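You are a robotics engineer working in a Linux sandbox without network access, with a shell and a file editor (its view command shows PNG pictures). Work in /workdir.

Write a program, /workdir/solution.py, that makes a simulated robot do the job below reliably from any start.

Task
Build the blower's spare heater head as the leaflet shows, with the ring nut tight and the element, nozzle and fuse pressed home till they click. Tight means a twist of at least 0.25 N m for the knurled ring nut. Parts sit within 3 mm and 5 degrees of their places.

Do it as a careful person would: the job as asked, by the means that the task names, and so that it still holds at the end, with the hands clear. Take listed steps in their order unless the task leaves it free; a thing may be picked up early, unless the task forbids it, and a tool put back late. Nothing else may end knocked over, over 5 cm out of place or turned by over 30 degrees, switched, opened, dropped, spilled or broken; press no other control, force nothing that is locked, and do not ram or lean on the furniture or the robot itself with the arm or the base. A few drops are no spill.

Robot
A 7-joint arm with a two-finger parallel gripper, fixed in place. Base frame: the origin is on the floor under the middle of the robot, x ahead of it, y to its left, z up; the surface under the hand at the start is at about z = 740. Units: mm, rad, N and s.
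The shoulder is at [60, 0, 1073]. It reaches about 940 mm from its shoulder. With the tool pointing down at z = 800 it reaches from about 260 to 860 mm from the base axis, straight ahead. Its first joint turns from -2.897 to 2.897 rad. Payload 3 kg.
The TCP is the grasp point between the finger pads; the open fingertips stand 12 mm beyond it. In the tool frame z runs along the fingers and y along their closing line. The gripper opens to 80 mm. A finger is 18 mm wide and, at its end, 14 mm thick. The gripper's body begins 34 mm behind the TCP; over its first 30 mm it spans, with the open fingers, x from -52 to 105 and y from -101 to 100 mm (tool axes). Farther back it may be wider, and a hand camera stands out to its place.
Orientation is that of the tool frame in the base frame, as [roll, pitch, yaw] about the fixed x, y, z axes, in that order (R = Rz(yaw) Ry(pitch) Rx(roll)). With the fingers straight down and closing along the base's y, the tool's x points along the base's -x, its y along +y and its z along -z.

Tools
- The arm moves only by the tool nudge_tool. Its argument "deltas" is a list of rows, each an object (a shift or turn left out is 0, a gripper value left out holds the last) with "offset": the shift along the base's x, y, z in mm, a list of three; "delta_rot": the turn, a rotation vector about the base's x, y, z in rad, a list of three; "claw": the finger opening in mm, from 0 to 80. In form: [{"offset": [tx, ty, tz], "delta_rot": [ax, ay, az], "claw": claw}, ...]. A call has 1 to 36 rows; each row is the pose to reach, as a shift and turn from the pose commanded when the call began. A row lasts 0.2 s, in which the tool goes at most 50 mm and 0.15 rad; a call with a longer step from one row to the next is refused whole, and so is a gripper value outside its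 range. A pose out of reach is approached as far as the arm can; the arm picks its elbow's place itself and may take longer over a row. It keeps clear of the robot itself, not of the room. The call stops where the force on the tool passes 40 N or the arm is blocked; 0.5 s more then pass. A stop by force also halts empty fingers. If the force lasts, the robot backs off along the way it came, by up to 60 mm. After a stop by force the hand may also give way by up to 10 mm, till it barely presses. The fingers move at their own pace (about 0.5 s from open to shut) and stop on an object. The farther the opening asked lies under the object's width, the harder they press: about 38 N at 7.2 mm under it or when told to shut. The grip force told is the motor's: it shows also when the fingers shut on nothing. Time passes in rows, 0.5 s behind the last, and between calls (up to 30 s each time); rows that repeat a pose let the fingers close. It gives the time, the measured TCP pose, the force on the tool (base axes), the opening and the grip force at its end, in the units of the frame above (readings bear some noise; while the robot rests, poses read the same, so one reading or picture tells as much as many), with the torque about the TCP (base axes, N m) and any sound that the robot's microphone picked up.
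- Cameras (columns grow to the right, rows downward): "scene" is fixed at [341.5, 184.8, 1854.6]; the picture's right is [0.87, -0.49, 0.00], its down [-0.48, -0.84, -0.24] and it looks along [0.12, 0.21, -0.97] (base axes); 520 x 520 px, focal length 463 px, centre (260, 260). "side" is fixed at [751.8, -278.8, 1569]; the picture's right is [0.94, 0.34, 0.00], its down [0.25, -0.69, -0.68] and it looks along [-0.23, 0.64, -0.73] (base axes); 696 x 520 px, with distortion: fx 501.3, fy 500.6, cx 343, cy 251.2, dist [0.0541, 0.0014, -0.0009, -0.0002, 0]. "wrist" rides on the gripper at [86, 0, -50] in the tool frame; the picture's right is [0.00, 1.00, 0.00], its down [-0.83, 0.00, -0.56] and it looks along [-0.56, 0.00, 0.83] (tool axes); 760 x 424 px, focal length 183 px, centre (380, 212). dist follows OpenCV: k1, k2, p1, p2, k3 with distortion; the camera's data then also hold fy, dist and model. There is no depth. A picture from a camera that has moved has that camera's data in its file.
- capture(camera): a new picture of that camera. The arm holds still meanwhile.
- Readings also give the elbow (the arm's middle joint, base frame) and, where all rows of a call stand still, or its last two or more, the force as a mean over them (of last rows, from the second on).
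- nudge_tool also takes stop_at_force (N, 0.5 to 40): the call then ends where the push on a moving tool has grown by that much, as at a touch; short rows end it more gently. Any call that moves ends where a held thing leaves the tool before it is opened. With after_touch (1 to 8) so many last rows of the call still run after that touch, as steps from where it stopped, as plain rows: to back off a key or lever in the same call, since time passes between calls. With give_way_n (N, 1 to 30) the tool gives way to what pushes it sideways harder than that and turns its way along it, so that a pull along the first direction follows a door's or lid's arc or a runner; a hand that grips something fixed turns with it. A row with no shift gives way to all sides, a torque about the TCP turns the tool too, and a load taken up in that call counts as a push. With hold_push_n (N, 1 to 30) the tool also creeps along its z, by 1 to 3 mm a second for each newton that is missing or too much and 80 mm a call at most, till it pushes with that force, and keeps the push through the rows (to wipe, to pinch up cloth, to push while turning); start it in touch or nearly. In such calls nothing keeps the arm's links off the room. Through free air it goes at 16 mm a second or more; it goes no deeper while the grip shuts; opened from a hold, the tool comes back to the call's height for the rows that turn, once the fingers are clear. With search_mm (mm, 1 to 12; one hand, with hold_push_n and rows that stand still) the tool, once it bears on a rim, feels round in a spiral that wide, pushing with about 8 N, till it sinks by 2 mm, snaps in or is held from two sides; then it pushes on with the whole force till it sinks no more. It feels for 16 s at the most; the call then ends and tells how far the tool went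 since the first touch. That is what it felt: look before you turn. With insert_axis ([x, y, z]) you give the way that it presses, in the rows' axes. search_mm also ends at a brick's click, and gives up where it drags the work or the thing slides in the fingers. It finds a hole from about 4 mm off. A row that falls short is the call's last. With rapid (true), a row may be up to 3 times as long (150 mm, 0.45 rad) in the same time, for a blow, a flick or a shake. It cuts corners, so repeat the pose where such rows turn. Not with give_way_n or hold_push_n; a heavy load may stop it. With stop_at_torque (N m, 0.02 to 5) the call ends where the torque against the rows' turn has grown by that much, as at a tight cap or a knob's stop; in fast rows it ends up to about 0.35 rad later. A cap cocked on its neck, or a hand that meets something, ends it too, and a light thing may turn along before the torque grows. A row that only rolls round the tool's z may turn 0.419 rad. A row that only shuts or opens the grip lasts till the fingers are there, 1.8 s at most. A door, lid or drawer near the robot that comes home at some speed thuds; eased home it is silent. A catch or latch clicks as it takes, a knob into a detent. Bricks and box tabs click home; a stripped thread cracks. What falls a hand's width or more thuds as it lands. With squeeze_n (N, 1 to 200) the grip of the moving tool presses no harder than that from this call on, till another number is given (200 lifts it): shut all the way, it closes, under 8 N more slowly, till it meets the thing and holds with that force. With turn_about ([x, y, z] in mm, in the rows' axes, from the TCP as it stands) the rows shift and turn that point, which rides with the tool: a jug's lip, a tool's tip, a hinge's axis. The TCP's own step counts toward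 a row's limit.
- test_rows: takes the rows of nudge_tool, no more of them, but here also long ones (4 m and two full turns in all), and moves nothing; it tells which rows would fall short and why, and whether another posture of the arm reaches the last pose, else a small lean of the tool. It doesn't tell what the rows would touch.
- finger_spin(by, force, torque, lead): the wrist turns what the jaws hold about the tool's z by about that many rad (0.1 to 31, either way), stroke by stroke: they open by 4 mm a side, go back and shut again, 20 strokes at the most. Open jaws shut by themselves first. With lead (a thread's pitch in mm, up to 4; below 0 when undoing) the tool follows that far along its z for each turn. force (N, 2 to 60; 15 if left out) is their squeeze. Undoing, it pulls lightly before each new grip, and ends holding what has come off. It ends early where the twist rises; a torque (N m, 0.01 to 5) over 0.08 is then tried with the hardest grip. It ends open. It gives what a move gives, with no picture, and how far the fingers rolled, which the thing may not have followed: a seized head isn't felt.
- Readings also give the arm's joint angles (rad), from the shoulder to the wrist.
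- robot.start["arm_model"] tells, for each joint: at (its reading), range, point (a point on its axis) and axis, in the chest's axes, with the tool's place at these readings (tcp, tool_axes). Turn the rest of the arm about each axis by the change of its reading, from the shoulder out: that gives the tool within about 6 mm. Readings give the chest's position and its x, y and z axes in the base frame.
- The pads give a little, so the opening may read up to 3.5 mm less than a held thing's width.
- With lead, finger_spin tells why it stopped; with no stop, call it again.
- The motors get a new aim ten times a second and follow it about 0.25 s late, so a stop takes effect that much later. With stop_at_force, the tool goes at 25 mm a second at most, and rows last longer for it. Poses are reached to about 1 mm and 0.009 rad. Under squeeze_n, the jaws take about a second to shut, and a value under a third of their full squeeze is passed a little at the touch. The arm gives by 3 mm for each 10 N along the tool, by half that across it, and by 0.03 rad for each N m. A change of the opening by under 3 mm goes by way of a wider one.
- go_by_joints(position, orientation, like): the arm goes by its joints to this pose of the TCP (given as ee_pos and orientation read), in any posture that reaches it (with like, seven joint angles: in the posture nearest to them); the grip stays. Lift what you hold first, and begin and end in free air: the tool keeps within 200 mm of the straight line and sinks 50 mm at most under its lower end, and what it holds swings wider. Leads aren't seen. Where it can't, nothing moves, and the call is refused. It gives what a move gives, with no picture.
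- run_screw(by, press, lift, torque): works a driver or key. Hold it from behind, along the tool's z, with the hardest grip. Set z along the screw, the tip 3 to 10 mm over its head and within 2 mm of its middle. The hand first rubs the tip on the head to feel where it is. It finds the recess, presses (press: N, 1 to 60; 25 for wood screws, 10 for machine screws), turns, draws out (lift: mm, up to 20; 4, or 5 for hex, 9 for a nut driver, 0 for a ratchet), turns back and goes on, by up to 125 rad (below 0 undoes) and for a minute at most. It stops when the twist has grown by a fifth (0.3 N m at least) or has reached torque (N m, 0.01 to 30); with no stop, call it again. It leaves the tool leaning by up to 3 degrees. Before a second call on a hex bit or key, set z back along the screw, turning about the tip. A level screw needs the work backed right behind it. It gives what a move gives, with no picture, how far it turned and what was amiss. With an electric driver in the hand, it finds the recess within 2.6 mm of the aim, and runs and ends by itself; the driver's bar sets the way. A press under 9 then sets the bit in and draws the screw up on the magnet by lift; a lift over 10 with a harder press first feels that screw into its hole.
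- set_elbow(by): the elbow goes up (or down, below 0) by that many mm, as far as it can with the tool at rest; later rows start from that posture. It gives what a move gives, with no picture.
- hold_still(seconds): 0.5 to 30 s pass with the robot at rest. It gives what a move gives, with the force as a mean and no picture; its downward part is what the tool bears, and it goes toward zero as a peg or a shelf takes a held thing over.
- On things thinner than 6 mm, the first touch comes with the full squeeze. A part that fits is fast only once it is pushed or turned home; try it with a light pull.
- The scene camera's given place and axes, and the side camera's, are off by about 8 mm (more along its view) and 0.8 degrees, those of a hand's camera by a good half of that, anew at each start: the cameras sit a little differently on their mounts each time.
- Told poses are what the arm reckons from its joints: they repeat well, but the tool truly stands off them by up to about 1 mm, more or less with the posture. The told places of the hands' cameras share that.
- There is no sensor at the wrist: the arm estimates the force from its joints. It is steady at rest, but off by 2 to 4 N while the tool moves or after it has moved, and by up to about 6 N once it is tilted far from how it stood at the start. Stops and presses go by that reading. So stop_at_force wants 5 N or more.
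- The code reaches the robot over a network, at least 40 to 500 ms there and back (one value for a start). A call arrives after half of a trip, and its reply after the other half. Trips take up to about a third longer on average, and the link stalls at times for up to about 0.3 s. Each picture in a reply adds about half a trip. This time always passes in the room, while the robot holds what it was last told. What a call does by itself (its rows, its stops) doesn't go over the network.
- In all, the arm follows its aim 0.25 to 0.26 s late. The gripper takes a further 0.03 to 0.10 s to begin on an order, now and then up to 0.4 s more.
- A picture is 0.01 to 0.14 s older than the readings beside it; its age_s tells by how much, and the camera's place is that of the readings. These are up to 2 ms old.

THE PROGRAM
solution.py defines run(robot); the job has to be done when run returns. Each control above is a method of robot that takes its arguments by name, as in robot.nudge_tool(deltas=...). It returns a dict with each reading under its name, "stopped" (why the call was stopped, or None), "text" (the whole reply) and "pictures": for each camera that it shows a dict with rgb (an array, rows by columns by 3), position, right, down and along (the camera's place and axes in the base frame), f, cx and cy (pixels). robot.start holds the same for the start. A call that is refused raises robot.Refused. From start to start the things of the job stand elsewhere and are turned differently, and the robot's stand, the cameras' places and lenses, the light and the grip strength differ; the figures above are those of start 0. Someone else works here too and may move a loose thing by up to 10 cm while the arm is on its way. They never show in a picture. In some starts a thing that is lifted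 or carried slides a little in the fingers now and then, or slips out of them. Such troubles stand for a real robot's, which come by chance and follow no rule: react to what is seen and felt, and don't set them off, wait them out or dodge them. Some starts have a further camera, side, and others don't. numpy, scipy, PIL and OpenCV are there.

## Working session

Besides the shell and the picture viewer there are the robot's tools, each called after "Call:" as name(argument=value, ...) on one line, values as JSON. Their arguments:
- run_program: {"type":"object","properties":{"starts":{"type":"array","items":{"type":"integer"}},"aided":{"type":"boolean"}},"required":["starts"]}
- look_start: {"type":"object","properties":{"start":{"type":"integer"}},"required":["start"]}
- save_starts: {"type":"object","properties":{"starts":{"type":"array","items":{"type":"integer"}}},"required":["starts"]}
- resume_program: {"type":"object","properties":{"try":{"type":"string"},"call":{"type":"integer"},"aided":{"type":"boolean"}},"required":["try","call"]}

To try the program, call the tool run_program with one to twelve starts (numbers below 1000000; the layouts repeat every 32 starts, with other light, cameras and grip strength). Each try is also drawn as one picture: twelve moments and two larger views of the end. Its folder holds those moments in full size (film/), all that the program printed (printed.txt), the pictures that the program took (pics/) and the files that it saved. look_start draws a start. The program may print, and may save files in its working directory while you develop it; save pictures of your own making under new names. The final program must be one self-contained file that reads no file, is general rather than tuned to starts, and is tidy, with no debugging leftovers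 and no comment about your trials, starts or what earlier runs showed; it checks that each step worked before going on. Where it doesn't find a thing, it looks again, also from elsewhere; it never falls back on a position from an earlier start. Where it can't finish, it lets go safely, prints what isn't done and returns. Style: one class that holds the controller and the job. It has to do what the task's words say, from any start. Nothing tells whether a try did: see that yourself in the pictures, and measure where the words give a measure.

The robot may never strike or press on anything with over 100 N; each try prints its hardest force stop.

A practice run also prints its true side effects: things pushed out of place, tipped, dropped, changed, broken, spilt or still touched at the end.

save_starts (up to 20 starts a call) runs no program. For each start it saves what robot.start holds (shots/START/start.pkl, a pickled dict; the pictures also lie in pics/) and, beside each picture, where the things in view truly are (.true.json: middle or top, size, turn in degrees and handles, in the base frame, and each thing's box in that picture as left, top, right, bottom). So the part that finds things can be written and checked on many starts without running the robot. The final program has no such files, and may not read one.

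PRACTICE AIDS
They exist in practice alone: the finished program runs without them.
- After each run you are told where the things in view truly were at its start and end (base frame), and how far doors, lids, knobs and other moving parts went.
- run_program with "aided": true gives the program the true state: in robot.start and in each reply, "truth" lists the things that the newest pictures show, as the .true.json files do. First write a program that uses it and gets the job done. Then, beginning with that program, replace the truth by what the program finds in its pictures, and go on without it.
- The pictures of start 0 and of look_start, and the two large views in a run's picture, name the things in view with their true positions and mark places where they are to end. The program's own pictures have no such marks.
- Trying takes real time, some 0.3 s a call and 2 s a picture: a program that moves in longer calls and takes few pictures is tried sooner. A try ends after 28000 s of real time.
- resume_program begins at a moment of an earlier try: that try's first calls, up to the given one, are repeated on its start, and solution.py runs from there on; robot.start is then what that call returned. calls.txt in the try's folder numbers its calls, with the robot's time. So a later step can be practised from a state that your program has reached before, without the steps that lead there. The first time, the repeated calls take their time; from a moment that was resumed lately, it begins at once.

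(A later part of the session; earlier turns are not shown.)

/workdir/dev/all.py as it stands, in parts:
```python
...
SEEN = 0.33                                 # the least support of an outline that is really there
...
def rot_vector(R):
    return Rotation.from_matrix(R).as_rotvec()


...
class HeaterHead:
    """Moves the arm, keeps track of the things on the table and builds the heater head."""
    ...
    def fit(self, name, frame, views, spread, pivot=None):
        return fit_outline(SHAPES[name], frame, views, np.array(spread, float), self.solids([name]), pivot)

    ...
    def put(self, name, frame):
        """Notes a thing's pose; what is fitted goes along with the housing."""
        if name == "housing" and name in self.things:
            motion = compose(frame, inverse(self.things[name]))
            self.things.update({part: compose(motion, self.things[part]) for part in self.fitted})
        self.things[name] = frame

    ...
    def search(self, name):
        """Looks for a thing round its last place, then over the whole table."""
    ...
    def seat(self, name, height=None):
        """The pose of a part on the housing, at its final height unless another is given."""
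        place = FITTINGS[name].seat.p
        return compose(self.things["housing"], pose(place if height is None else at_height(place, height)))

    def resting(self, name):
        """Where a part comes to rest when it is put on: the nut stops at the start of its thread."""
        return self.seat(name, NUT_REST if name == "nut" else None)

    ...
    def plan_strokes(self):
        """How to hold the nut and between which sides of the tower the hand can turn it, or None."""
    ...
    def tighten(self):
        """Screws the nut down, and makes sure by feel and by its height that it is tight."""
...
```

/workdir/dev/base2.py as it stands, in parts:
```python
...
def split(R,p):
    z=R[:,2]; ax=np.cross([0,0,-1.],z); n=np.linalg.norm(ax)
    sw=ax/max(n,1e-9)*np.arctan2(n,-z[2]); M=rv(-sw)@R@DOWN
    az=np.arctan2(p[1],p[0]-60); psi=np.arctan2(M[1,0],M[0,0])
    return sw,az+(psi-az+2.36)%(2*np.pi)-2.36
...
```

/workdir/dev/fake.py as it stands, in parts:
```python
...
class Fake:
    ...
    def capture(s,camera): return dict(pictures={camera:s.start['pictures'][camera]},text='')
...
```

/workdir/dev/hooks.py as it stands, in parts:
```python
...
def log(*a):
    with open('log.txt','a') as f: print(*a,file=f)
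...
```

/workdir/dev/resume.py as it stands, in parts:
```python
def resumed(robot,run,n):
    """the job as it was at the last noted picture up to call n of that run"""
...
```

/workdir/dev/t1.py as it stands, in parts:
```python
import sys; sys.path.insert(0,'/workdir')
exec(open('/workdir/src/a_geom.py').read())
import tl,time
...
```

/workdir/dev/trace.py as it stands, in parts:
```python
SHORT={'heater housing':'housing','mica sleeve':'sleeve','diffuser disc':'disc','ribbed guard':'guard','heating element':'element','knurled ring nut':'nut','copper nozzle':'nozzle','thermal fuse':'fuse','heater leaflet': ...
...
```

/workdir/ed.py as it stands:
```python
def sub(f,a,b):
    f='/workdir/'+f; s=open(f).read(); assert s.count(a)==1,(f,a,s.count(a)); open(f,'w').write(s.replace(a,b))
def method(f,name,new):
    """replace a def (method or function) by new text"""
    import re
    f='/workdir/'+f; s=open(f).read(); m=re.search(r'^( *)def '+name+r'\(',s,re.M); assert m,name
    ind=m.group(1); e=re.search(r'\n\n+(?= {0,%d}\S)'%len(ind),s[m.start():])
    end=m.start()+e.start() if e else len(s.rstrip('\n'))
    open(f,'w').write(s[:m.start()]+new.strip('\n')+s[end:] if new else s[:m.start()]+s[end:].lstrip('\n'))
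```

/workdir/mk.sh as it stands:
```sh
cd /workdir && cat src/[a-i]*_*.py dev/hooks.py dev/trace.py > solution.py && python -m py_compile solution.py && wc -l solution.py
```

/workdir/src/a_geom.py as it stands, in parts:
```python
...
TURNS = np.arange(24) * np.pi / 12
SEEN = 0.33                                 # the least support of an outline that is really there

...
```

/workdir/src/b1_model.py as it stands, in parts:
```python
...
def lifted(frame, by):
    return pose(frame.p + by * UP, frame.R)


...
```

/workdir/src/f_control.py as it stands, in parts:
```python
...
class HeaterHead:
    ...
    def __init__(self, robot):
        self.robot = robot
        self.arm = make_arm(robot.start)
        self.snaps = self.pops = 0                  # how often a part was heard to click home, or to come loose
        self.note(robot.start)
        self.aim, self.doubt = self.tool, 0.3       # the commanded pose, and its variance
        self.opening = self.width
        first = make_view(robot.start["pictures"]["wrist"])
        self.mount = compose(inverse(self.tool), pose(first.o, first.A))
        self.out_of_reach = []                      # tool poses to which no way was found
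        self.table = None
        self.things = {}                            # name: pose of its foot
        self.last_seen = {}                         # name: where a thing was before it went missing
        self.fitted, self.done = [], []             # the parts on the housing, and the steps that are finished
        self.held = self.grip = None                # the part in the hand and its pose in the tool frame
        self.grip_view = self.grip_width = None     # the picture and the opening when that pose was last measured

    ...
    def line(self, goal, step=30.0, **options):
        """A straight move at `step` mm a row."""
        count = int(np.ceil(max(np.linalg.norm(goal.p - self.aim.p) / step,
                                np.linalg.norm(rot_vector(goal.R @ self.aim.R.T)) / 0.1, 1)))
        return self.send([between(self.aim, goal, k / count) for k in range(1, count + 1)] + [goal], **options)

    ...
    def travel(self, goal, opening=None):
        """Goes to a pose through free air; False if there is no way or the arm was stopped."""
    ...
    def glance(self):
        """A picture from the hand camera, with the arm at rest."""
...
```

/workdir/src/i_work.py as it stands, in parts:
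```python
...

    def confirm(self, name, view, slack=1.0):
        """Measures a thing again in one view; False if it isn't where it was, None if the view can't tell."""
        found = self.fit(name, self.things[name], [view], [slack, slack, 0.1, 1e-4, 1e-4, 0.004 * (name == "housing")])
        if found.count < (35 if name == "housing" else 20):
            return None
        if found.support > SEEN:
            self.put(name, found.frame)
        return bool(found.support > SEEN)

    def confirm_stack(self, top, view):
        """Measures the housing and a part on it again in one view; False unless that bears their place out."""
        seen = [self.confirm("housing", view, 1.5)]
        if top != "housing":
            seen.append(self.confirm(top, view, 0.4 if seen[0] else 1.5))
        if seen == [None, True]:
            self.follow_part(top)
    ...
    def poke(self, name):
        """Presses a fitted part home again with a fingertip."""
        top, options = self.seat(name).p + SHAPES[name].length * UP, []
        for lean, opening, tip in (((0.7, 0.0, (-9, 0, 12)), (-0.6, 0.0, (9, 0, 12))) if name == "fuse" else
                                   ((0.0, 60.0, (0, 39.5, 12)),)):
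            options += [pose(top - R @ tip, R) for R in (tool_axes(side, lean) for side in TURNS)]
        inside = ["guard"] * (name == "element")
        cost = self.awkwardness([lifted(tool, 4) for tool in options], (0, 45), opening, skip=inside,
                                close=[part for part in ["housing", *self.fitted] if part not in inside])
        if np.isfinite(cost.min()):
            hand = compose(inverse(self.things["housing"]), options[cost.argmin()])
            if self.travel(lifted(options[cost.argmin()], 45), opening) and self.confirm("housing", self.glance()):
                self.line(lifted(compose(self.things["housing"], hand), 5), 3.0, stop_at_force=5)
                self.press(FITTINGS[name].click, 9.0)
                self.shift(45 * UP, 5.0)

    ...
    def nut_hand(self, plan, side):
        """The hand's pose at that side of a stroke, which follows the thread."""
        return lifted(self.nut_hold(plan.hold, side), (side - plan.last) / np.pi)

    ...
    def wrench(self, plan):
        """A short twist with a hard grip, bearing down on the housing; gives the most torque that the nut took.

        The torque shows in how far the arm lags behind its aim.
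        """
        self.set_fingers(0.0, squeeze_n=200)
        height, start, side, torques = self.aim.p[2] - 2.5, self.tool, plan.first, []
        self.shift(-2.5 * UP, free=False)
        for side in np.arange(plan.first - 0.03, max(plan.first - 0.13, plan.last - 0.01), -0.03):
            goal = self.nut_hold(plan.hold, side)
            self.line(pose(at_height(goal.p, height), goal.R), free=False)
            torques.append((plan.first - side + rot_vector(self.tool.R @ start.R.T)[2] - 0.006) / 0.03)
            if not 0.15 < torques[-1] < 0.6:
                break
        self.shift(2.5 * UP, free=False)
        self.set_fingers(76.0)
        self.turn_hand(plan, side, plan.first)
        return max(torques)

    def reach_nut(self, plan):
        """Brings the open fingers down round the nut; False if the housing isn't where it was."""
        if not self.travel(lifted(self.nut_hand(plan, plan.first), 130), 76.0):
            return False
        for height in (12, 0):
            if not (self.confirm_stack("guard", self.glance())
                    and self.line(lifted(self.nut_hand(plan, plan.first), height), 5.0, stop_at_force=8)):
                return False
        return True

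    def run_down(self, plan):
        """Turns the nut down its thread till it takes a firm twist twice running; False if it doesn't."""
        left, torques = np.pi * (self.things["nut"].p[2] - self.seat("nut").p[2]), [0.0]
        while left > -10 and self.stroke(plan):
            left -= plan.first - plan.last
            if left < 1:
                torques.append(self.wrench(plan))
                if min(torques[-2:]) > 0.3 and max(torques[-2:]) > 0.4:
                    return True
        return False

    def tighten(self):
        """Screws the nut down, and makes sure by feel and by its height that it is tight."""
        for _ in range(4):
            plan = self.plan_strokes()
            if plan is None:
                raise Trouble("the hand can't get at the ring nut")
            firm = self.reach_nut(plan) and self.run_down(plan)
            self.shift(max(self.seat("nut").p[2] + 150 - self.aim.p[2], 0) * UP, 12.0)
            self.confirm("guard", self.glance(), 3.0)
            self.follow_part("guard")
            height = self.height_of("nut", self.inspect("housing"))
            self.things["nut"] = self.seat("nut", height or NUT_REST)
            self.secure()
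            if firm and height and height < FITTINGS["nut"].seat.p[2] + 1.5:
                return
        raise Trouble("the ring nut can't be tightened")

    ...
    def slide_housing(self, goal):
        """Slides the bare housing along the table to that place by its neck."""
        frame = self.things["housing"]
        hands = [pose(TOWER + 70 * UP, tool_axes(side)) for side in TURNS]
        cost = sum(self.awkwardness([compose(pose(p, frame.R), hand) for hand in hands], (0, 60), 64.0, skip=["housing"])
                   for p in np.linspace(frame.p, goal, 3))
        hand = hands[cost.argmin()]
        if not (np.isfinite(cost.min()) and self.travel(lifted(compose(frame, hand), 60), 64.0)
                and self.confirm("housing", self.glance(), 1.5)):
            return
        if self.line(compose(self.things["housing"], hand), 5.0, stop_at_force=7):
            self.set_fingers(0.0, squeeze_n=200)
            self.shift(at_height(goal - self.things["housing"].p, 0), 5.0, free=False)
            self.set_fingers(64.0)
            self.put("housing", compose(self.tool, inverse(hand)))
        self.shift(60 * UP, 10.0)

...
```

Call:
run_program(starts=[108,109,110,111,112,113,114,115,116,118])

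```text
start 108: the program ran to its end; ended at 756 s after 409 calls; force stops 0; side effects: none; picture: runs/035_start108/film.png
truly, at the start (base frame, mm): heater housing middle [653.0, 228.0, 778.0], turned 146.0 degrees; mica sleeve middle [507.0, 426.0, 785.0], turned 97.0 degrees; diffuser disc middle [509.0, 365.0, 746.0], turned 134.0 degrees; ribbed guard middle [418.0, 20.0, 800.0], turned -88.0 degrees; heating element middle [640.0, 515.0, 810.0], turned -99.0 degrees; knurled ring nut middle [495.0, 68.0, 750.0], turned 110.0 degrees; copper nozzle middle [831.0, -269.0, 766.0], turned 113.0 degrees; thermal fuse middle [511.0, -145.0, 769.0], turned 52.0 degrees; guard board middle [598.0, -152.0, 755.0], turned -90.0 degrees
truly, at the end (base frame, mm): heater housing middle [653.0, 228.0, 778.0], turned 145.0 degrees; mica sleeve middle [671.0, 227.0, 849.0], turned 90.0 degrees; diffuser disc middle [671.0, 228.0, 902.0], turned 131.0 degrees; ribbed guard middle [671.0, 228.0, 876.0], turned -93.0 degrees; heating element middle [671.0, 228.0, 853.0], turned -35.0 degrees; knurled ring nut middle [671.0, 228.0, 814.0], turned 101.0 degrees; copper nozzle middle [671.0, 228.0, 947.0], turned 112.0 degrees; thermal fuse middle [620.0, 264.0, 791.0], turned 142.0 degrees; heater leaflet middle [901.0, 394.0, 873.0], turned -91.0 degrees; element board middle [604.0, 572.0, 757.0], turned -99.0 degrees; guard board middle [598.0, -152.0, 755.0], turned -90.0 degrees
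The heater head is built.
756 s

start 109: the program ran to its end; ended at 931 s after 420 calls; force stops 0; side effects: none; picture: runs/035_start109/film.png
truly, at the start (base frame, mm): heater housing middle [668.0, 178.0, 778.0], turned 1.0 degrees; mica sleeve middle [460.0, 463.0, 785.0], turned -105.0 degrees; diffuser disc middle [586.0, 426.0, 752.0], turned 7.0 degrees; ribbed guard middle [525.0, 53.0, 800.0], turned 173.0 degrees; heating element middle [654.0, 480.0, 810.0], turned -91.0 degrees; knurled ring nut middle [733.0, -114.0, 750.0], turned 85.0 degrees; copper nozzle middle [748.0, -270.0, 766.0], turned 14.0 degrees; thermal fuse middle [737.0, 14.0, 760.0], turned 34.0 degrees; guard board middle [592.0, -170.0, 755.0], turned -88.0 degrees
truly, at the end (base frame, mm): heater housing middle [668.0, 178.0, 778.0], turned -3.0 degrees; mica sleeve middle [653.0, 169.0, 849.0], turned -108.0 degrees; diffuser disc middle [652.0, 169.0, 902.0], turned -9.0 degrees; ribbed guard middle [653.0, 169.0, 876.0], turned 169.0 degrees; heating element middle [653.0, 169.0, 853.0], turned 177.0 degrees; knurled ring nut middle [653.0, 169.0, 814.0], turned 63.0 degrees; copper nozzle middle [653.0, 169.0, 947.0], turned 11.0 degrees; thermal fuse middle [715.0, 166.0, 791.0], turned 179.0 degrees; guard board middle [592.0, -170.0, 755.0], turned -88.0 degrees; element board middle [611.0, 531.0, 757.0], turned -91.0 degrees
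The heater head is built.
930 s

start 110: the program ran to its end; ended at 832 s after 457 calls; force stops 0; side effects: none; picture: runs/035_start110/film.png
truly, at the start (base frame, mm): heater housing middle [465.0, 84.0, 778.0], turned 40.0 degrees; mica sleeve middle [676.0, 35.0, 785.0], turned -148.0 degrees; diffuser disc middle [694.0, 222.0, 746.0], turned -22.0 degrees; ribbed guard middle [418.0, -218.0, 800.0], turned 139.0 degrees; heating element middle [661.0, 366.0, 810.0], turned -97.0 degrees; knurled ring nut middle [568.0, -387.0, 759.0], turned -68.0 degrees; copper nozzle middle [722.0, -458.0, 766.0], turned 36.0 degrees; thermal fuse middle [707.0, -62.0, 760.0], turned 103.0 degrees; guard board middle [606.0, -290.0, 755.0], turned -86.0 degrees
truly, at the end (base frame, mm): heater housing middle [466.0, 84.0, 778.0], turned 36.0 degrees; mica sleeve middle [460.0, 67.0, 849.0], turned -157.0 degrees; diffuser disc middle [459.0, 67.0, 902.0], turned -30.0 degrees; ribbed guard middle [460.0, 67.0, 876.0], turned 143.0 degrees; heating element middle [459.0, 67.0, 853.0], turned -145.0 degrees; knurled ring nut middle [459.0, 67.0, 814.0], turned -83.0 degrees; copper nozzle middle [460.0, 68.0, 947.0], turned 37.0 degrees; thermal fuse middle [510.0, 103.0, 791.0], turned 108.0 degrees
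The heater head is built.
832 s

start 111: the program ran to its end; ended at 773 s after 423 calls; force stops 0; side effects: none; picture: runs/035_start111/film.png
truly, at the start (base frame, mm): heater housing middle [538.0, -66.0, 778.0], turned 104.0 degrees; mica sleeve middle [574.0, 188.0, 785.0], turned 42.0 degrees; diffuser disc middle [555.0, 95.0, 746.0], turned -131.0 degrees; ribbed guard middle [718.0, -22.0, 800.0], turned 0.0 degrees; heating element middle [609.0, 306.0, 810.0], turned -90.0 degrees; knurled ring nut middle [497.0, -333.0, 757.0], turned -69.0 degrees; copper nozzle middle [588.0, -376.0, 775.0], turned -103.0 degrees; thermal fuse middle [790.0, -301.0, 760.0], turned 137.0 degrees; guard board middle [598.0, -352.0, 755.0], turned -90.0 degrees
truly, at the end (base frame, mm): heater housing middle [538.0, -67.0, 778.0], turned 102.0 degrees; mica sleeve middle [550.0, -80.0, 849.0], turned 39.0 degrees; diffuser disc middle [550.0, -79.0, 902.0], turned -132.0 degrees; ribbed guard middle [551.0, -79.0, 876.0], turned -3.0 degrees; heating element middle [551.0, -79.0, 853.0], turned -78.0 degrees; knurled ring nut middle [551.0, -79.0, 814.0], turned -80.0 degrees; copper nozzle middle [551.0, -79.0, 947.0], turned -106.0 degrees; thermal fuse middle [538.0, -19.0, 791.0], turned 134.0 degrees; guard board middle [598.0, -352.0, 755.0], turned -90.0 degrees
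The heater head is built.
772 s

start 112: the program ran to its end; ended at 844 s after 424 calls; force stops 0; side effects: none; picture: runs/035_start112/film.png
truly, at the start (base frame, mm): heater housing middle [478.0, 539.0, 778.0], turned 133.0 degrees; mica sleeve middle [287.0, 786.0, 757.0], turned -60.0 degrees; diffuser disc middle [352.0, 607.0, 746.0], turned -42.0 degrees; ribbed guard middle [351.0, 366.0, 800.0], turned 23.0 degrees; heating element middle [228.0, 687.0, 810.0], turned -60.0 degrees; knurled ring nut middle [526.0, 137.0, 750.0], turned 39.0 degrees; copper nozzle middle [629.0, 411.0, 766.0], turned -117.0 degrees; thermal fuse middle [811.0, 346.0, 760.0], turned 22.0 degrees; guard board middle [672.0, 245.0, 755.0], turned -45.0 degrees
truly, at the end (base frame, mm): heater housing middle [478.0, 539.0, 778.0], turned 130.0 degrees; mica sleeve middle [495.0, 534.0, 849.0], turned -158.0 degrees; diffuser disc middle [495.0, 534.0, 902.0], turned -48.0 degrees; ribbed guard middle [496.0, 534.0, 876.0], turned 17.0 degrees; heating element middle [496.0, 534.0, 853.0], turned -51.0 degrees; knurled ring nut middle [496.0, 534.0, 814.0], turned 64.0 degrees; copper nozzle middle [496.0, 534.0, 947.0], turned -122.0 degrees; thermal fuse middle [456.0, 582.0, 791.0], turned 19.0 degrees; heater leaflet middle [462.0, 849.0, 873.0], turned -41.0 degrees; guard board middle [672.0, 245.0, 755.0], turned -45.0 degrees; element board middle [164.0, 708.0, 757.0], turned -60.0 degrees
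The heater head is built.
844 s

start 113: the program ran to its end; ended at 656 s after 306 calls; force stops 0; side effects: none; picture: runs/035_start113/film.png
truly, at the start (base frame, mm): heater housing middle [476.0, 528.0, 778.0], turned 120.0 degrees; mica sleeve middle [432.0, 786.0, 785.0], turned 166.0 degrees; diffuser disc middle [417.0, 697.0, 746.0], turned -17.0 degrees; ribbed guard middle [610.0, 424.0, 800.0], turned -57.0 degrees; heating element middle [263.0, 740.0, 810.0], turned -58.0 degrees; knurled ring nut middle [774.0, 487.0, 750.0], turned 48.0 degrees; copper nozzle middle [798.0, 231.0, 772.0], turned -149.0 degrees; thermal fuse middle [622.0, 493.0, 760.0], turned 170.0 degrees
truly, at the end (base frame, mm): heater housing middle [476.0, 528.0, 778.0], turned 120.0 degrees; mica sleeve middle [492.0, 520.0, 849.0], turned 166.0 degrees; diffuser disc middle [492.0, 520.0, 902.0], turned -19.0 degrees; ribbed guard middle [492.0, 520.0, 877.0], turned -57.0 degrees; knurled ring nut middle [492.0, 520.0, 820.0], turned 56.0 degrees; copper nozzle middle [798.0, 231.0, 772.0], turned -149.0 degrees; thermal fuse middle [622.0, 493.0, 760.0], turned 170.0 degrees; guard board middle [694.0, 284.0, 755.0], turned -43.0 degrees
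Stopped because the ring nut can't be tightened. Not done: nozzle, fuse, tightening, last check.
656 s

start 114: the program ran to its end; ended at 1025 s after 550 calls; force stops 0; side effects: none; picture: runs/035_start114/film.png
truly, at the start (base frame, mm): heater housing middle [592.0, 481.0, 778.0], turned -46.0 degrees; mica sleeve middle [212.0, 832.0, 757.0], turned -126.0 degrees; diffuser disc middle [507.0, 642.0, 746.0], turned 37.0 degrees; ribbed guard middle [775.0, 137.0, 809.0], turned 31.0 degrees; heating element middle [368.0, 688.0, 810.0], turned -38.0 degrees; knurled ring nut middle [553.0, 316.0, 750.0], turned -18.0 degrees; copper nozzle middle [636.0, 195.0, 771.0], turned -164.0 degrees; thermal fuse middle [702.0, 166.0, 769.0], turned -118.0 degrees; element board middle [301.0, 683.0, 757.0], turned -38.0 degrees
truly, at the end (base frame, mm): heater housing middle [586.0, 478.0, 778.0], turned -59.0 degrees; mica sleeve middle [570.0, 485.0, 849.0], turned 113.0 degrees; diffuser disc middle [571.0, 486.0, 902.0], turned 23.0 degrees; ribbed guard middle [570.0, 486.0, 876.0], turned 17.0 degrees; heating element middle [570.0, 486.0, 853.0], turned -59.0 degrees; knurled ring nut middle [570.0, 486.0, 814.0], turned -48.0 degrees; copper nozzle middle [571.0, 486.0, 947.0], turned -159.0 degrees; thermal fuse middle [602.0, 433.0, 791.0], turned -117.0 degrees; guard board middle [778.0, 209.0, 755.0], turned -45.0 degrees; element board middle [301.0, 683.0, 757.0], turned -38.0 degrees
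The heater head is built.
1025 s

start 115: the program ran to its end; ended at 940 s after 459 calls; force stops 0; side effects: none; picture: runs/035_start115/film.png
truly, at the start (base frame, mm): heater housing middle [648.0, -26.0, 778.0], turned 17.0 degrees; mica sleeve middle [718.0, 495.0, 785.0], turned -80.0 degrees; diffuser disc middle [535.0, 441.0, 755.0], turned 24.0 degrees; ribbed guard middle [631.0, -161.0, 800.0], turned 40.0 degrees; heating element middle [636.0, 337.0, 810.0], turned -86.0 degrees; knurled ring nut middle [418.0, -383.0, 750.0], turned -32.0 degrees; copper nozzle middle [432.0, -62.0, 766.0], turned 148.0 degrees; thermal fuse middle [569.0, -180.0, 748.0], turned 4.0 degrees; guard board middle [598.0, -302.0, 755.0], turned -90.0 degrees
truly, at the end (base frame, mm): heater housing middle [649.0, -27.0, 778.0], turned 6.0 degrees; mica sleeve middle [636.0, -39.0, 849.0], turned -75.0 degrees; diffuser disc middle [635.0, -39.0, 902.0], turned 18.0 degrees; ribbed guard middle [636.0, -39.0, 876.0], turned 32.0 degrees; heating element middle [636.0, -39.0, 853.0], turned -174.0 degrees; knurled ring nut middle [636.0, -39.0, 814.0], turned -53.0 degrees; copper nozzle middle [636.0, -39.0, 947.0], turned 156.0 degrees; thermal fuse middle [697.0, -32.0, 791.0], turned 74.0 degrees; guard board middle [598.0, -302.0, 755.0], turned -90.0 degrees
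The heater head is built.
940 s

start 116: the program ran to its end; ended at 878 s after 437 calls; force stops 0; side effects: none; picture: runs/035_start116/film.png
truly, at the start (base frame, mm): heater housing middle [629.0, 42.0, 778.0], turned 85.0 degrees; mica sleeve middle [720.0, 341.0, 757.0], turned -109.0 degrees; diffuser disc middle [736.0, 242.0, 746.0], turned -64.0 degrees; ribbed guard middle [532.0, -219.0, 800.0], turned 20.0 degrees; heating element middle [595.0, 340.0, 810.0], turned -73.0 degrees; knurled ring nut middle [659.0, -103.0, 750.0], turned -44.0 degrees; copper nozzle middle [545.0, -413.0, 775.0], turned 119.0 degrees; thermal fuse middle [576.0, -113.0, 760.0], turned -97.0 degrees
truly, at the end (base frame, mm): heater housing middle [632.0, 41.0, 778.0], turned 72.0 degrees; mica sleeve middle [637.0, 24.0, 849.0], turned -85.0 degrees; diffuser disc middle [637.0, 24.0, 902.0], turned -79.0 degrees; ribbed guard middle [638.0, 24.0, 876.0], turned 16.0 degrees; heating element middle [637.0, 24.0, 853.0], turned -108.0 degrees; knurled ring nut middle [637.0, 24.0, 814.0], turned -65.0 degrees; copper nozzle middle [638.0, 24.0, 947.0], turned 132.0 degrees; thermal fuse middle [657.0, 83.0, 791.0], turned -40.0 degrees; element board middle [538.0, 375.0, 757.0], turned -73.0 degrees; guard board middle [640.0, -382.0, 755.0], turned -100.0 degrees
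The heater head is built.
877 s

start 118: the program ran to its end; ended at 860 s after 446 calls; force stops 0; side effects: none; picture: runs/035_start118/film.png
truly, at the start (base frame, mm): heater housing middle [534.0, -44.0, 778.0], turned 106.0 degrees; mica sleeve middle [462.0, 218.0, 785.0], turned 62.0 degrees; diffuser disc middle [403.0, -13.0, 746.0], turned -171.0 degrees; ribbed guard middle [793.0, -308.0, 800.0], turned -142.0 degrees; heating element middle [665.0, 136.0, 810.0], turned -114.0 degrees; knurled ring nut middle [578.0, -204.0, 750.0], turned 23.0 degrees; copper nozzle middle [596.0, -449.0, 775.0], turned -118.0 degrees; thermal fuse middle [741.0, -373.0, 760.0], turned -172.0 degrees; guard board middle [600.0, -465.0, 755.0], turned -100.0 degrees
truly, at the end (base frame, mm): heater housing middle [535.0, -44.0, 778.0], turned 103.0 degrees; mica sleeve middle [548.0, -56.0, 849.0], turned 61.0 degrees; diffuser disc middle [547.0, -56.0, 902.0], turned -179.0 degrees; ribbed guard middle [548.0, -56.0, 876.0], turned -137.0 degrees; heating element middle [548.0, -56.0, 853.0], turned -77.0 degrees; knurled ring nut middle [548.0, -56.0, 814.0], turned 14.0 degrees; copper nozzle middle [548.0, -56.0, 947.0], turned -117.0 degrees; thermal fuse middle [534.0, 5.0, 791.0], turned 176.0 degrees; element board middle [644.0, 200.0, 757.0], turned -114.0 degrees
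The heater head is built.
860 s
```

```bash
cd /workdir; sort -k2 -n /tmp/mem.txt | tail -1; ./lg 035_start113 '.' 205 310 | cut -c1-170 | head -60; for r in runs/034_* runs/035_*; do echo $r $(grep -o 'wrench .*\|height_of nut.*' $r/log.txt | awk '{print $NF}' | tr '\n' ' '); done
```

```text
20:18:01 2460
 206 410.9 measure_grip None w56.8 [-11.99 0. 13.79] ax49.90 -> [-11.55 -0.02 13.97] ax50.11 near 0.64/102 best 0.64 n4 nut [773.1 488.6 809.7] y-3.0 t0.2
 206 410.9 take nut True c0.2 w56.8 q[0.59 1.19 -0.03 1.04 -1.26 0.27 -1.62]
 209 417.0 measure_grip None w56.8 [-11.55 -0.02 13.97] ax50.11 -> [-11.51 -0.01 13.99] ax50.31 near 0.56/102 best 0.56 n1 nut [491.9 521.5 978.4] y-0.1 t0.3
 209 417.0 confirm None housing [475.7 529.4 777.4] y119.9 t0.0 d[0. 0. 0.] sup 0.62/28
 209 417.0 confirm True guard [491. 521.7 875.9] y119.9 t0.0 d[-0.86 0.29 0.01] sup 0.68/101
 209 417.0 line_up [490.96 521.71 739.36] q[0.95 0.32 -0.05 2.01 -1.46 0.47 -1.23]
 227 452.3 feed True
 232 458.4 confirm True housing [474.9 529.7 777.4] y120.0 t0.0 d[0.11 -0.07 -0.01] sup 0.60/157
 232 458.4 confirm None nut [491. 521.7 819.7] y119.9 t0.0 d[0. 0. 0.] sup 0.00/0
 232 458.4 insert nut False c1
 234 464.6 swing_joints True q[0.88 0.46 0.04 1.71 -0.02 0.98 -1.96]
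 238 473.9 swing_joints True q[0.87 0.31 0.01 2.07 -0.05 0.52 0.14]
 240 475.2 inspect nut [492.1 520.7 819.7] y118.4 t0.0 sup 0.55
 240 475.2 plan_strokes 0 5.82 4.41
 243 487.3 confirm True housing [475. 529.4 777.3] y120.0 t0.0 d[0.05 -0.25 -0.01] sup 0.53/100
 243 487.3 confirm True guard [491.8 521.1 875.8] y120.0 t0.0 d[0.68 -0.37 -0.02] sup 0.69/108
 246 495.1 confirm None housing [475. 529.4 777.3] y120.0 t0.0 d[0. 0. 0.] sup 0.47/16
 246 495.1 confirm False guard [491.8 521.1 875.8] y120.0 t0.0 d[0. 0. 0.] sup 0.26/28
 249 499.9 confirm True guard [491.9 520.9 875.8] y120.0 t0.0 d[0.06 -0.19 -0.01] sup 0.69/108
 255 516.9 inspect housing [475.9 530.7 777.5] y120.3 t0.0 sup 0.52
 255 516.9 height_of nut 70.3
 255 516.9 plan_strokes 0 5.82 4.41
 258 531.6 swing_joints True q[0.54 0.99 0.06 1.1 1.03 1.85 0.92]
 260 533.0 confirm True housing [475. 529.4 777.4] y120.3 t0.0 d[-0.91 -1.31 -0.01] sup 0.54/95
 260 533.0 confirm True guard [491.6 520.9 875.9] y120.3 t0.0 d[0.49 -0.53 -0.03] sup 0.68/108
 263 540.6 confirm None housing [475. 529.4 777.4] y120.3 t0.0 d[0. 0. 0.] sup 0.44/16
 263 540.6 confirm None guard [491.6 520.9 875.9] y120.3 t0.0 d[0. 0. 0.] sup 0.00/0
 266 545.5 confirm True guard [491.9 520.8 875.9] y120.3 t0.0 d[0.27 -0.1 -0.] sup 0.70/108
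 272 562.4 inspect housing [475.9 530.5 777.4] y120.3 t0.0 sup 0.52
 272 562.4 height_of nut 70.2
 272 562.4 plan_strokes 0 5.82 4.41
 276 577.9 confirm True housing [475.1 529.5 777.4] y120.2 t0.0 d[-0.79 -0.99 -0.01] sup 0.53/98
 276 577.9 confirm True guard [491.8 521.2 875.8] y120.2 t0.0 d[0.51 -0.34 -0.02] sup 0.69/108
 279 585.6 confirm None housing [475.1 529.5 777.4] y120.2 t0.0 d[0. 0. 0.] sup 0.52/16
 279 585.6 confirm None guard [491.8 521.2 875.8] y120.2 t0.0 d[0. 0. 0.] sup 0.00/0
 282 590.4 confirm True guard [491.9 520.8 875.8] y120.2 t0.0 d[0.04 -0.47 -0.01] sup 0.68/108
 288 607.3 inspect housing [475.8 530.4 777.6] y120.4 t0.0 sup 0.50
 288 607.3 height_of nut 70.4
 288 607.3 plan_strokes 0 5.82 4.41
 292 622.4 confirm True housing [475. 529.3 777.6] y120.3 t0.0 d[-0.79 -1.06 -0.01] sup 0.53/96
 292 622.4 confirm True guard [491.6 520.9 876.] y120.3 t0.0 d[0.4 -0.47 -0.02] sup 0.68/108
 295 630.1 confirm None housing [475. 529.3 777.6] y120.3 t0.0 d[0. 0. 0.] sup 0.50/16
 295 630.1 confirm None guard [491.6 520.9 876.] y120.3 t0.0 d[0. 0. 0.] sup 0.00/0
 298 634.9 confirm True guard [492.2 520.8 876.] y120.3 t0.0 d[0.59 -0.16 -0.] sup 0.69/108
 304 651.9 inspect housing [475.9 530.6 777.6] y120.5 t0.0 sup 0.52
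 304 651.9 height_of nut 70.2
END ['element' 'sleeve' 'disc' 'guard' 'nut']
runs/034_start85 0.34 0.77 64.3 63.8
runs/035_start108 0.54 0.71 63.7 63.4
runs/035_start109 0.40 0.67 64.2 64.5
runs/035_start110 0.34 0.32 0.81 64.2 62.9
runs/035_start111 0.67 0.77 63.8 64.1
runs/035_start112 -0.07 -0.05 0.58 0.58 64.2 63.7
runs/035_start113 70.3 70.2 70.4 70.2
runs/035_start114 -0.07 -0.19 0.03 0.14 0.07 0.25 0.38 0.32 0.20 63.9 0.61 0.70 63.9 63.4
runs/035_start115 0.07 0.27 0.64 0.65 63.2 63.9
runs/035_start116 0.64 0.19 -0.01 0.41 0.61 64.1 63.8
runs/035_start118 0.67 0.77 64.0 63.8
```

```bash
cd /workdir && cat > /tmp/e5.py <<'E'
from ed import *
method('src/i_work.py','confirm','''    def confirm(self, name, view, slack=1.0):
        """Measures a thing again in one view; False if it isn't where it was, None if the view can't tell.

        A thing that was missed at this very place before, and then found there after all, just shows badly.
        """
        frame = self.things[name]
        found = self.fit(name, frame, [view], [slack, slack, 0.1, 1e-4, 1e-4, 0.004 * (name == "housing")])
        if found.count < (35 if name == "housing" else 20):
            return None
        if found.support > SEEN:
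            self.put(name, found.frame)
            return True
        before, self.missed[name] = self.missed.get(name, np.inf), frame.p
        return None if np.linalg.norm(frame.p - before) < 4 else False
''')
sub('src/f_control.py','''        self.fitted, self.done''','''        self.missed = {}                            # name: where a single look last failed to show a thing
        self.fitted, self.done''')
method('src/i_work.py','reach_nut','''    def reach_nut(self, plan, inspected):
        """Brings the open fingers down round the nut; False if the housing isn't where it was."""
        if not (self.travel(lifted(self.nut_hand(plan, plan.first), 130), 76.0)
                and (self.confirm_stack("guard", self.glance()) or inspected)
                and self.line(lifted(self.nut_hand(plan, plan.first), 12), 5.0, stop_at_force=8)):
            return False
        self.confirm_stack("guard", self.glance())
        return self.line(self.nut_hand(plan, plan.first), 5.0, stop_at_force=8)
''')
sub('src/i_work.py','''        for _ in range(4):
            plan = self.plan_strokes()''','''        for attempt in range(5):
            plan = self.plan_strokes()''')
sub('src/i_work.py','self.reach_nut(plan) and','self.reach_nut(plan, attempt > 0) and')
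sub('src/i_work.py','''            if self.travel(lifted(options[cost.argmin()], 45), opening) and self.confirm("housing", self.glance()):
''','''            arrived = self.travel(lifted(options[cost.argmin()], 45), opening)
            if arrived and self.confirm("housing", self.glance()) is not False:
''')
sub('src/i_work.py','''and self.confirm("housing", self.glance(), 1.5)):''','''and self.confirm("housing", self.glance(), 1.5) is not False):''')
E
python /tmp/e5.py; ./lg 035_start116 'inspect nut|plan_strokes|stroke|wrench|confirm' 235 345 | cut -c1-150 | head -50;  ./lg 035_start114 'inspect nut|plan_strokes'
```

```text
 238 481.6 stroke True lag [-0.2 0.7 -0.4] c1
 242 491.6 stroke True lag [0.2 0.5 0.1] c1
 246 501.5 stroke True lag [-0.1 -0. -0.1] c1
 250 511.3 stroke True lag [0.3 0.1 0.1] c1
 254 521.1 stroke True lag [-0.2 -0. -0.3] c1
 258 530.9 stroke True lag [-0. 0.3 0.1] c1
 262 540.8 stroke True lag [-0.2 0.1 0.3] c1
 266 550.8 stroke True lag [0.1 0.1 0.1] c1
 270 560.6 stroke True lag [-0. -0.4 0.3] c1
 274 570.4 stroke True lag [-0. -0.2 0.5] c1
 278 581.1 stroke True lag [-0. -0.5 0.1] c1
 284 588.5 wrench 0.64
 288 598.5 stroke True lag [0.3 0.2 -0.3] c1
 295 607.4 wrench 0.19
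 299 617.1 stroke True lag [-0.2 -0.2 -0.2] c1
 305 624.9 wrench -0.01
 309 635.2 stroke True lag [-0.4 0.5 -0.1] c1
 318 646.8 wrench 0.41
 322 657.3 stroke True lag [-0. 0.4 -0.1] c1
 330 667.4 wrench 0.61
 333 671.8 confirm True guard [637.9 25.1 876.7] y85.0 t0.0 d[-1.06 -1.44 -0.01] sup 0.68/156
 28 46.5 plan_strokes 0 3.51 2.24
 202 373.7 inspect nut [552.6 316.9 751.1] y-1.5 t0.0 sup 0.64
 244 448.3 inspect nut [573.8 485.4 819.8] y-45.8 t0.0 sup 0.55
 244 448.3 plan_strokes 0 3.51 2.24
 417 782.8 plan_strokes 0 3.58 2.17
```

```bash
cd /workdir && ./lg 035_start116 '.' 205 236 | cut -c1-150 | tail -12; cat > dev/w1.py <<'E'


def run(robot):
    spy,job=resumed(robot,'035_start116',RESUME_AT)
    job.things['nut']=job.resting('nut'); job.fitted=['element','sleeve','disc','guard','nut']
    def show(tag):
        T={}
        for cam in ('wrist','scene'):
            for t in robot.capture(camera=cam).get('truth',[]): T[SHORT.get(t['name'],t['name'])]=t
        n,h=T.get('nut'),T.get('element') or T.get('housing')
        print(tag, n and (n['yaw'],n['centre']), 'housing' in T and (T['housing']['yaw'],T['housing']['centre']), n and 'housing' in T and round(n['yaw']-T['housing']['yaw'],1))
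    s0,w0,l0=HeaterHead.stroke,HeaterHead.wrench,HeaterHead.line
    def stroke(s,p): o=s0(s,p); show('stroke'); return o
    def wrench(s,p):
        rec=[]
        def line(s,*a,**k):
            o=l0(s,*a,**k); rec.append((round(rot_vector(s.tool.R@s.aim.R.T)[2],4),round(s.torque[2],2))); return o
        rec.append((round(rot_vector(s.tool.R@s.aim.R.T)[2],4),round(s.torque[2],2)))
        HeaterHead.line=line; o=w0(s,p); HeaterHead.line=l0; show(f'wrench {o:.2f} {[(float(a),float(b)) for a,b in rec]}'); return o
    HeaterHead.stroke,HeaterHead.wrench=stroke,wrench
    show('start'); job.tighten(); show('end')
E
grep -n "" runs/035_start116/calls.txt | sed -n '222,232p'
```

```text
 212 413.6 confirm True housing [629.8 43.4 778.3] y84.9 t0.0 d[0.14 0.73 0.] sup 0.62/141
 212 413.6 confirm None nut [638.3 26.8 820.6] y84.9 t0.0 d[0. 0. 0.] sup 0.00/0
 212 413.6 insert nut False c1
 218 427.8 inspect nut [637.9 26.8 821.1] y84.9 t0.0 sup 0.48
 218 427.8 plan_strokes 0 5.20 3.72
 222 443.1 confirm True housing [630. 43.6 778.3] y85.0 t0.0 d[0.13 0.2 -0.] sup 0.59/63
 222 443.1 confirm True guard [638.8 27.2 876.8] y85.0 t0.0 d[-0.11 -0.65 -0.02] sup 0.69/155
 225 450.5 confirm None housing [630. 43.6 778.3] y85.0 t0.0 d[0. 0. 0.] sup 0.00/0
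 225 450.5 confirm True guard [639. 26.6 876.8] y85.0 t0.0 d[0.17 -0.67 -0.] sup 0.52/66
 230 462.2 stroke True lag [0.1 0.1 -0.] c1
 234 471.8 stroke True lag [-0.6 0.3 -0.4] c1
END ['element' 'sleeve' 'disc' 'guard' 'nut' 'tightening' 'nozzle' 'fuse' 'last check']
222:222 443.4 s capture
223:223 449.3 s nudge_tool
224:224 450.5 s hold_still
225:225 450.7 s capture
226:226 452.4 s nudge_tool
227:227 454.4 s nudge_tool
228:228 457.9 s nudge_tool
229:229 459.1 s nudge_tool
230:230 462.2 s nudge_tool
231:231 464.0 s nudge_tool
232:232 467.5 s nudge_tool
```

```bash
cd /workdir && sh mk.sh && cat dev/resume.py >> solution.py && sed 's/RESUME_AT/218/' dev/w1.py >> solution.py
```

```text
2146 solution.py
```

Call:
resume_program(try="035_start116", call=218, aided=true)

```text
start 116: the program ran to its end; ended at 714 s after 174 calls; force stops 0; side effects: none; picture: runs/036_start116/film.png
truly, at the start (base frame, mm): heater housing middle [629.0, 42.0, 778.0], turned 85.0 degrees; mica sleeve middle [720.0, 341.0, 757.0], turned -109.0 degrees; diffuser disc middle [736.0, 242.0, 746.0], turned -64.0 degrees; ribbed guard middle [532.0, -219.0, 800.0], turned 20.0 degrees; heating element middle [595.0, 340.0, 810.0], turned -73.0 degrees; knurled ring nut middle [659.0, -103.0, 750.0], turned -44.0 degrees; copper nozzle middle [545.0, -413.0, 775.0], turned 119.0 degrees; thermal fuse middle [576.0, -113.0, 760.0], turned -97.0 degrees
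truly, at the end (base frame, mm): heater housing middle [632.0, 41.0, 778.0], turned 73.0 degrees; mica sleeve middle [637.0, 24.0, 849.0], turned -85.0 degrees; diffuser disc middle [637.0, 24.0, 902.0], turned -78.0 degrees; ribbed guard middle [638.0, 24.0, 876.0], turned 16.0 degrees; heating element middle [637.0, 24.0, 853.0], turned -107.0 degrees; knurled ring nut middle [637.0, 24.0, 814.0], turned -64.0 degrees; copper nozzle middle [545.0, -413.0, 775.0], turned 119.0 degrees; thermal fuse middle [576.0, -113.0, 760.0], turned -97.0 degrees; element board middle [538.0, 375.0, 757.0], turned -73.0 degrees; guard board middle [640.0, -382.0, 755.0], turned -100.0 degrees; heater leaflet middle [893.0, 309.0, 873.0], turned -89.0 degrees
start (-35.0, [638.0, 26.0, 820.0]) (85.0, [629.0, 42.0, 778.0]) -120.0
stroke (-120.0, [638.0, 26.0, 820.0]) (85.0, [629.0, 42.0, 778.0]) -205.0
stroke (156.0, [638.0, 26.0, 820.0]) (85.0, [629.0, 42.0, 778.0]) 71.0
stroke (71.0, [638.0, 26.0, 819.0]) (85.0, [629.0, 42.0, 778.0]) -14.0
stroke (-13.0, [638.0, 26.0, 819.0]) (85.0, [629.0, 42.0, 778.0]) -98.0
stroke (-101.0, [638.0, 26.0, 818.0]) (85.0, [629.0, 42.0, 778.0]) -186.0
stroke (173.0, [638.0, 26.0, 818.0]) (85.0, [629.0, 42.0, 778.0]) 88.0
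stroke (87.0, [638.0, 26.0, 817.0]) (85.0, [629.0, 42.0, 778.0]) 2.0
stroke (2.0, [638.0, 26.0, 817.0]) (85.0, [629.0, 42.0, 778.0]) -83.0
stroke (-83.0, [638.0, 26.0, 816.0]) (85.0, [629.0, 42.0, 778.0]) -168.0
stroke (-167.0, [638.0, 26.0, 816.0]) (85.0, [629.0, 42.0, 778.0]) -252.0
stroke (108.0, [638.0, 26.0, 815.0]) (85.0, [629.0, 42.0, 778.0]) 23.0
stroke (20.0, [638.0, 26.0, 815.0]) (85.0, [629.0, 42.0, 778.0]) -65.0
stroke (-46.0, [638.0, 25.0, 814.0]) (84.0, [629.0, 41.0, 778.0]) -130.0
wrench 0.67 [(0.0008, 0.1), (0.0008, 0.04), (0.0191, 0.69), (0.0239, 0.76), (0.028, 0.99), (0.0259, 0.89)] (-50.0, [638.0, 25.0, 814.0]) (84.0, [629.0, 41.0, 778.0]) -134.0
stroke (-53.0, [637.0, 24.0, 814.0]) (82.0, [629.0, 41.0, 778.0]) -135.0
wrench 0.19 [(-0.0009, 0.17), (-0.0019, 0.01), (0.0106, 0.32), (-0.0075, 0.0), (-0.0066, -0.02)] (-53.0, [638.0, 24.0, 814.0]) (82.0, [630.0, 41.0, 778.0]) -135.0
stroke (-57.0, [637.0, 24.0, 814.0]) (79.0, [630.0, 40.0, 778.0]) -136.0
wrench 0.17 [(-0.0002, 0.17), (0.0005, 0.25), (0.0107, 0.75), (0.0073, 0.63), (0.0053, 0.55)] (-56.0, [637.0, 24.0, 814.0]) (79.0, [630.0, 40.0, 778.0]) -135.0
stroke (-60.0, [637.0, 24.0, 814.0]) (76.0, [631.0, 41.0, 778.0]) -136.0
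wrench 0.64 [(-0.0036, 0.05), (-0.0036, -0.02), (0.0198, 0.53), (0.0211, 0.77), (0.0191, 0.72)] (-61.0, [637.0, 24.0, 814.0]) (76.0, [631.0, 41.0, 778.0]) -137.0
stroke (-64.0, [637.0, 24.0, 814.0]) (72.0, [632.0, 41.0, 778.0]) -136.0
wrench 0.55 [(0.0017, 0.18), (0.0034, -0.04), (0.0207, 0.58), (0.0219, 0.77), (0.0243, 0.71), (0.0139, 0.51), (0.0119, 0.48)] (-64.0, [637.0, 24.0, 814.0]) (73.0, [632.0, 41.0, 778.0]) -137.0
end (-64.0, [637.0, 24.0, 814.0]) (73.0, [632.0, 41.0, 778.0]) -137.0
```

```bash
cd /workdir && ls runs/035_start116; cat > dev/adv.py <<'E'
"""adv.py RUN nut0 nut1 housing1 ...: how far the nut went on its thread (deg, mod 360)"""
import sys,re,glob
a=sys.argv[1:]
for k in range(0,len(a),4):
    run,n0,n1,h1=a[k],*map(float,a[k+1:k+4])
    L=open(glob.glob(f'/workdir/runs/{run}')[0]+'/log.txt').read().split('\n')
    Y=[float(m.group(1)) for l in L if (m:=re.search(r'measure_grip.*  nut \[.*?\] y(\S+)',l))]
    i=next(i for i,l in enumerate(L) if 'plan_strokes' in l and any('insert nut' in x for x in L[:i]))
    h0=[float(m.group(1)) for l in L[:i] if (m:=re.search(r'True housing \[.*?\] y(\S+)',l))][-1]
    print(run,len(Y),round(((n1-h1)-(n0+Y[-1]-Y[0]-h0)+180)%360-180),[l.split()[-1] for l in L if ' wrench ' in l])
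E
python dev/adv.py 033_start64 -120 -136 169 033_start65 79 61 -179 033_start66 -159 -162 40 033_start67 47 26 -31 033_start68 168 149 2 033_start69 33 16 17 033_start70 -111 -127 -155 033_start71 -113 -111 -6 033_start73 112 97 59 033_start74 174 165 -101 033_start75 -31 -41 127 034_start85 -177 157 -160 035_start108 110 101 145 035_start109 85 63 -3 035_start110 -68 -83 36 035_start111 -69 -80 102 035_start112 39 64 130 035_start114 -18 -48 -59 035_start115 -32 -53 6 035_start116 -44 -65 72 035_start118 23 14 103
```

```text
calls.txt
film
film.png
log.txt
pics
printed.txt
shots.pkl
solution.py
033_start64 2 -20 ['-0.55', '0.61']
033_start65 2 -20 ['0.14', '0.74']
033_start66 2 1 ['0.00', '0.70']
033_start67 2 -20 ['0.53']
033_start68 2 -9 ['0.65']
033_start69 2 -10 ['0.06', '0.06', '0.07', '0.57']
033_start70 2 -23 ['0.02', '0.08', '0.54']
033_start71 2 -5 ['0.40']
033_start73 2 -14 ['0.24', '0.40']
033_start74 2 -11 ['0.30', '0.63']
033_start75 2 -17 ['-0.13', '0.69']
034_start85 2 -18 ['0.34', '0.77']
035_start108 2 -7 ['0.54', '0.71']
035_start109 2 -19 ['0.40', '0.67']
035_start110 2 -8 ['0.34', '0.32', '0.81']
035_start111 2 -12 ['0.67', '0.77']
035_start112 2 -27 ['-0.07', '-0.05', '0.58', '0.58']
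035_start114 2 -17 ['-0.07', '-0.19', '0.03', '0.14', '0.07', '0.25', '0.38', '0.32', '0.20', '0.61', '0.70']
035_start115 2 -12 ['0.07', '0.27', '0.64', '0.65']
035_start116 2 -15 ['0.64', '0.19', '-0.01', '0.41', '0.61']
035_start118 3 -7 ['0.67', '0.77']
```

```bash
cd /workdir && cat > /tmp/e6.py <<'E'
from ed import *
method('src/i_work.py','run_down','''    def run_down(self, plan):
        """Turns the nut down its thread till it takes a firm twist, and takes it once more; False if it doesn't."""
        left = np.pi * (self.things["nut"].p[2] - self.seat("nut").p[2])
        while left > -10 and self.stroke(plan):
            left -= plan.first - plan.last
            if left < 1 and self.wrench(plan) > FIRM and any(self.wrench(plan) > FIRM for _ in range(2)):
                return True
        return False
''')
sub('src/i_work.py','''            if not 0.15 < torques[-1] < 0.6:
''','''            if torques[-1] > 1.5 * FIRM:
''')
sub('src/a_geom.py','''SEEN = 0.33 ''','''FIRM = 0.4                                  # the twist in N m that the nut has to take, with a margin over 0.25
SEEN = 0.33 ''')
E
python /tmp/e6.py; sh mk.sh; rm -rf runs/036_* runs/030_*
```

```text
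2145 solution.py
```

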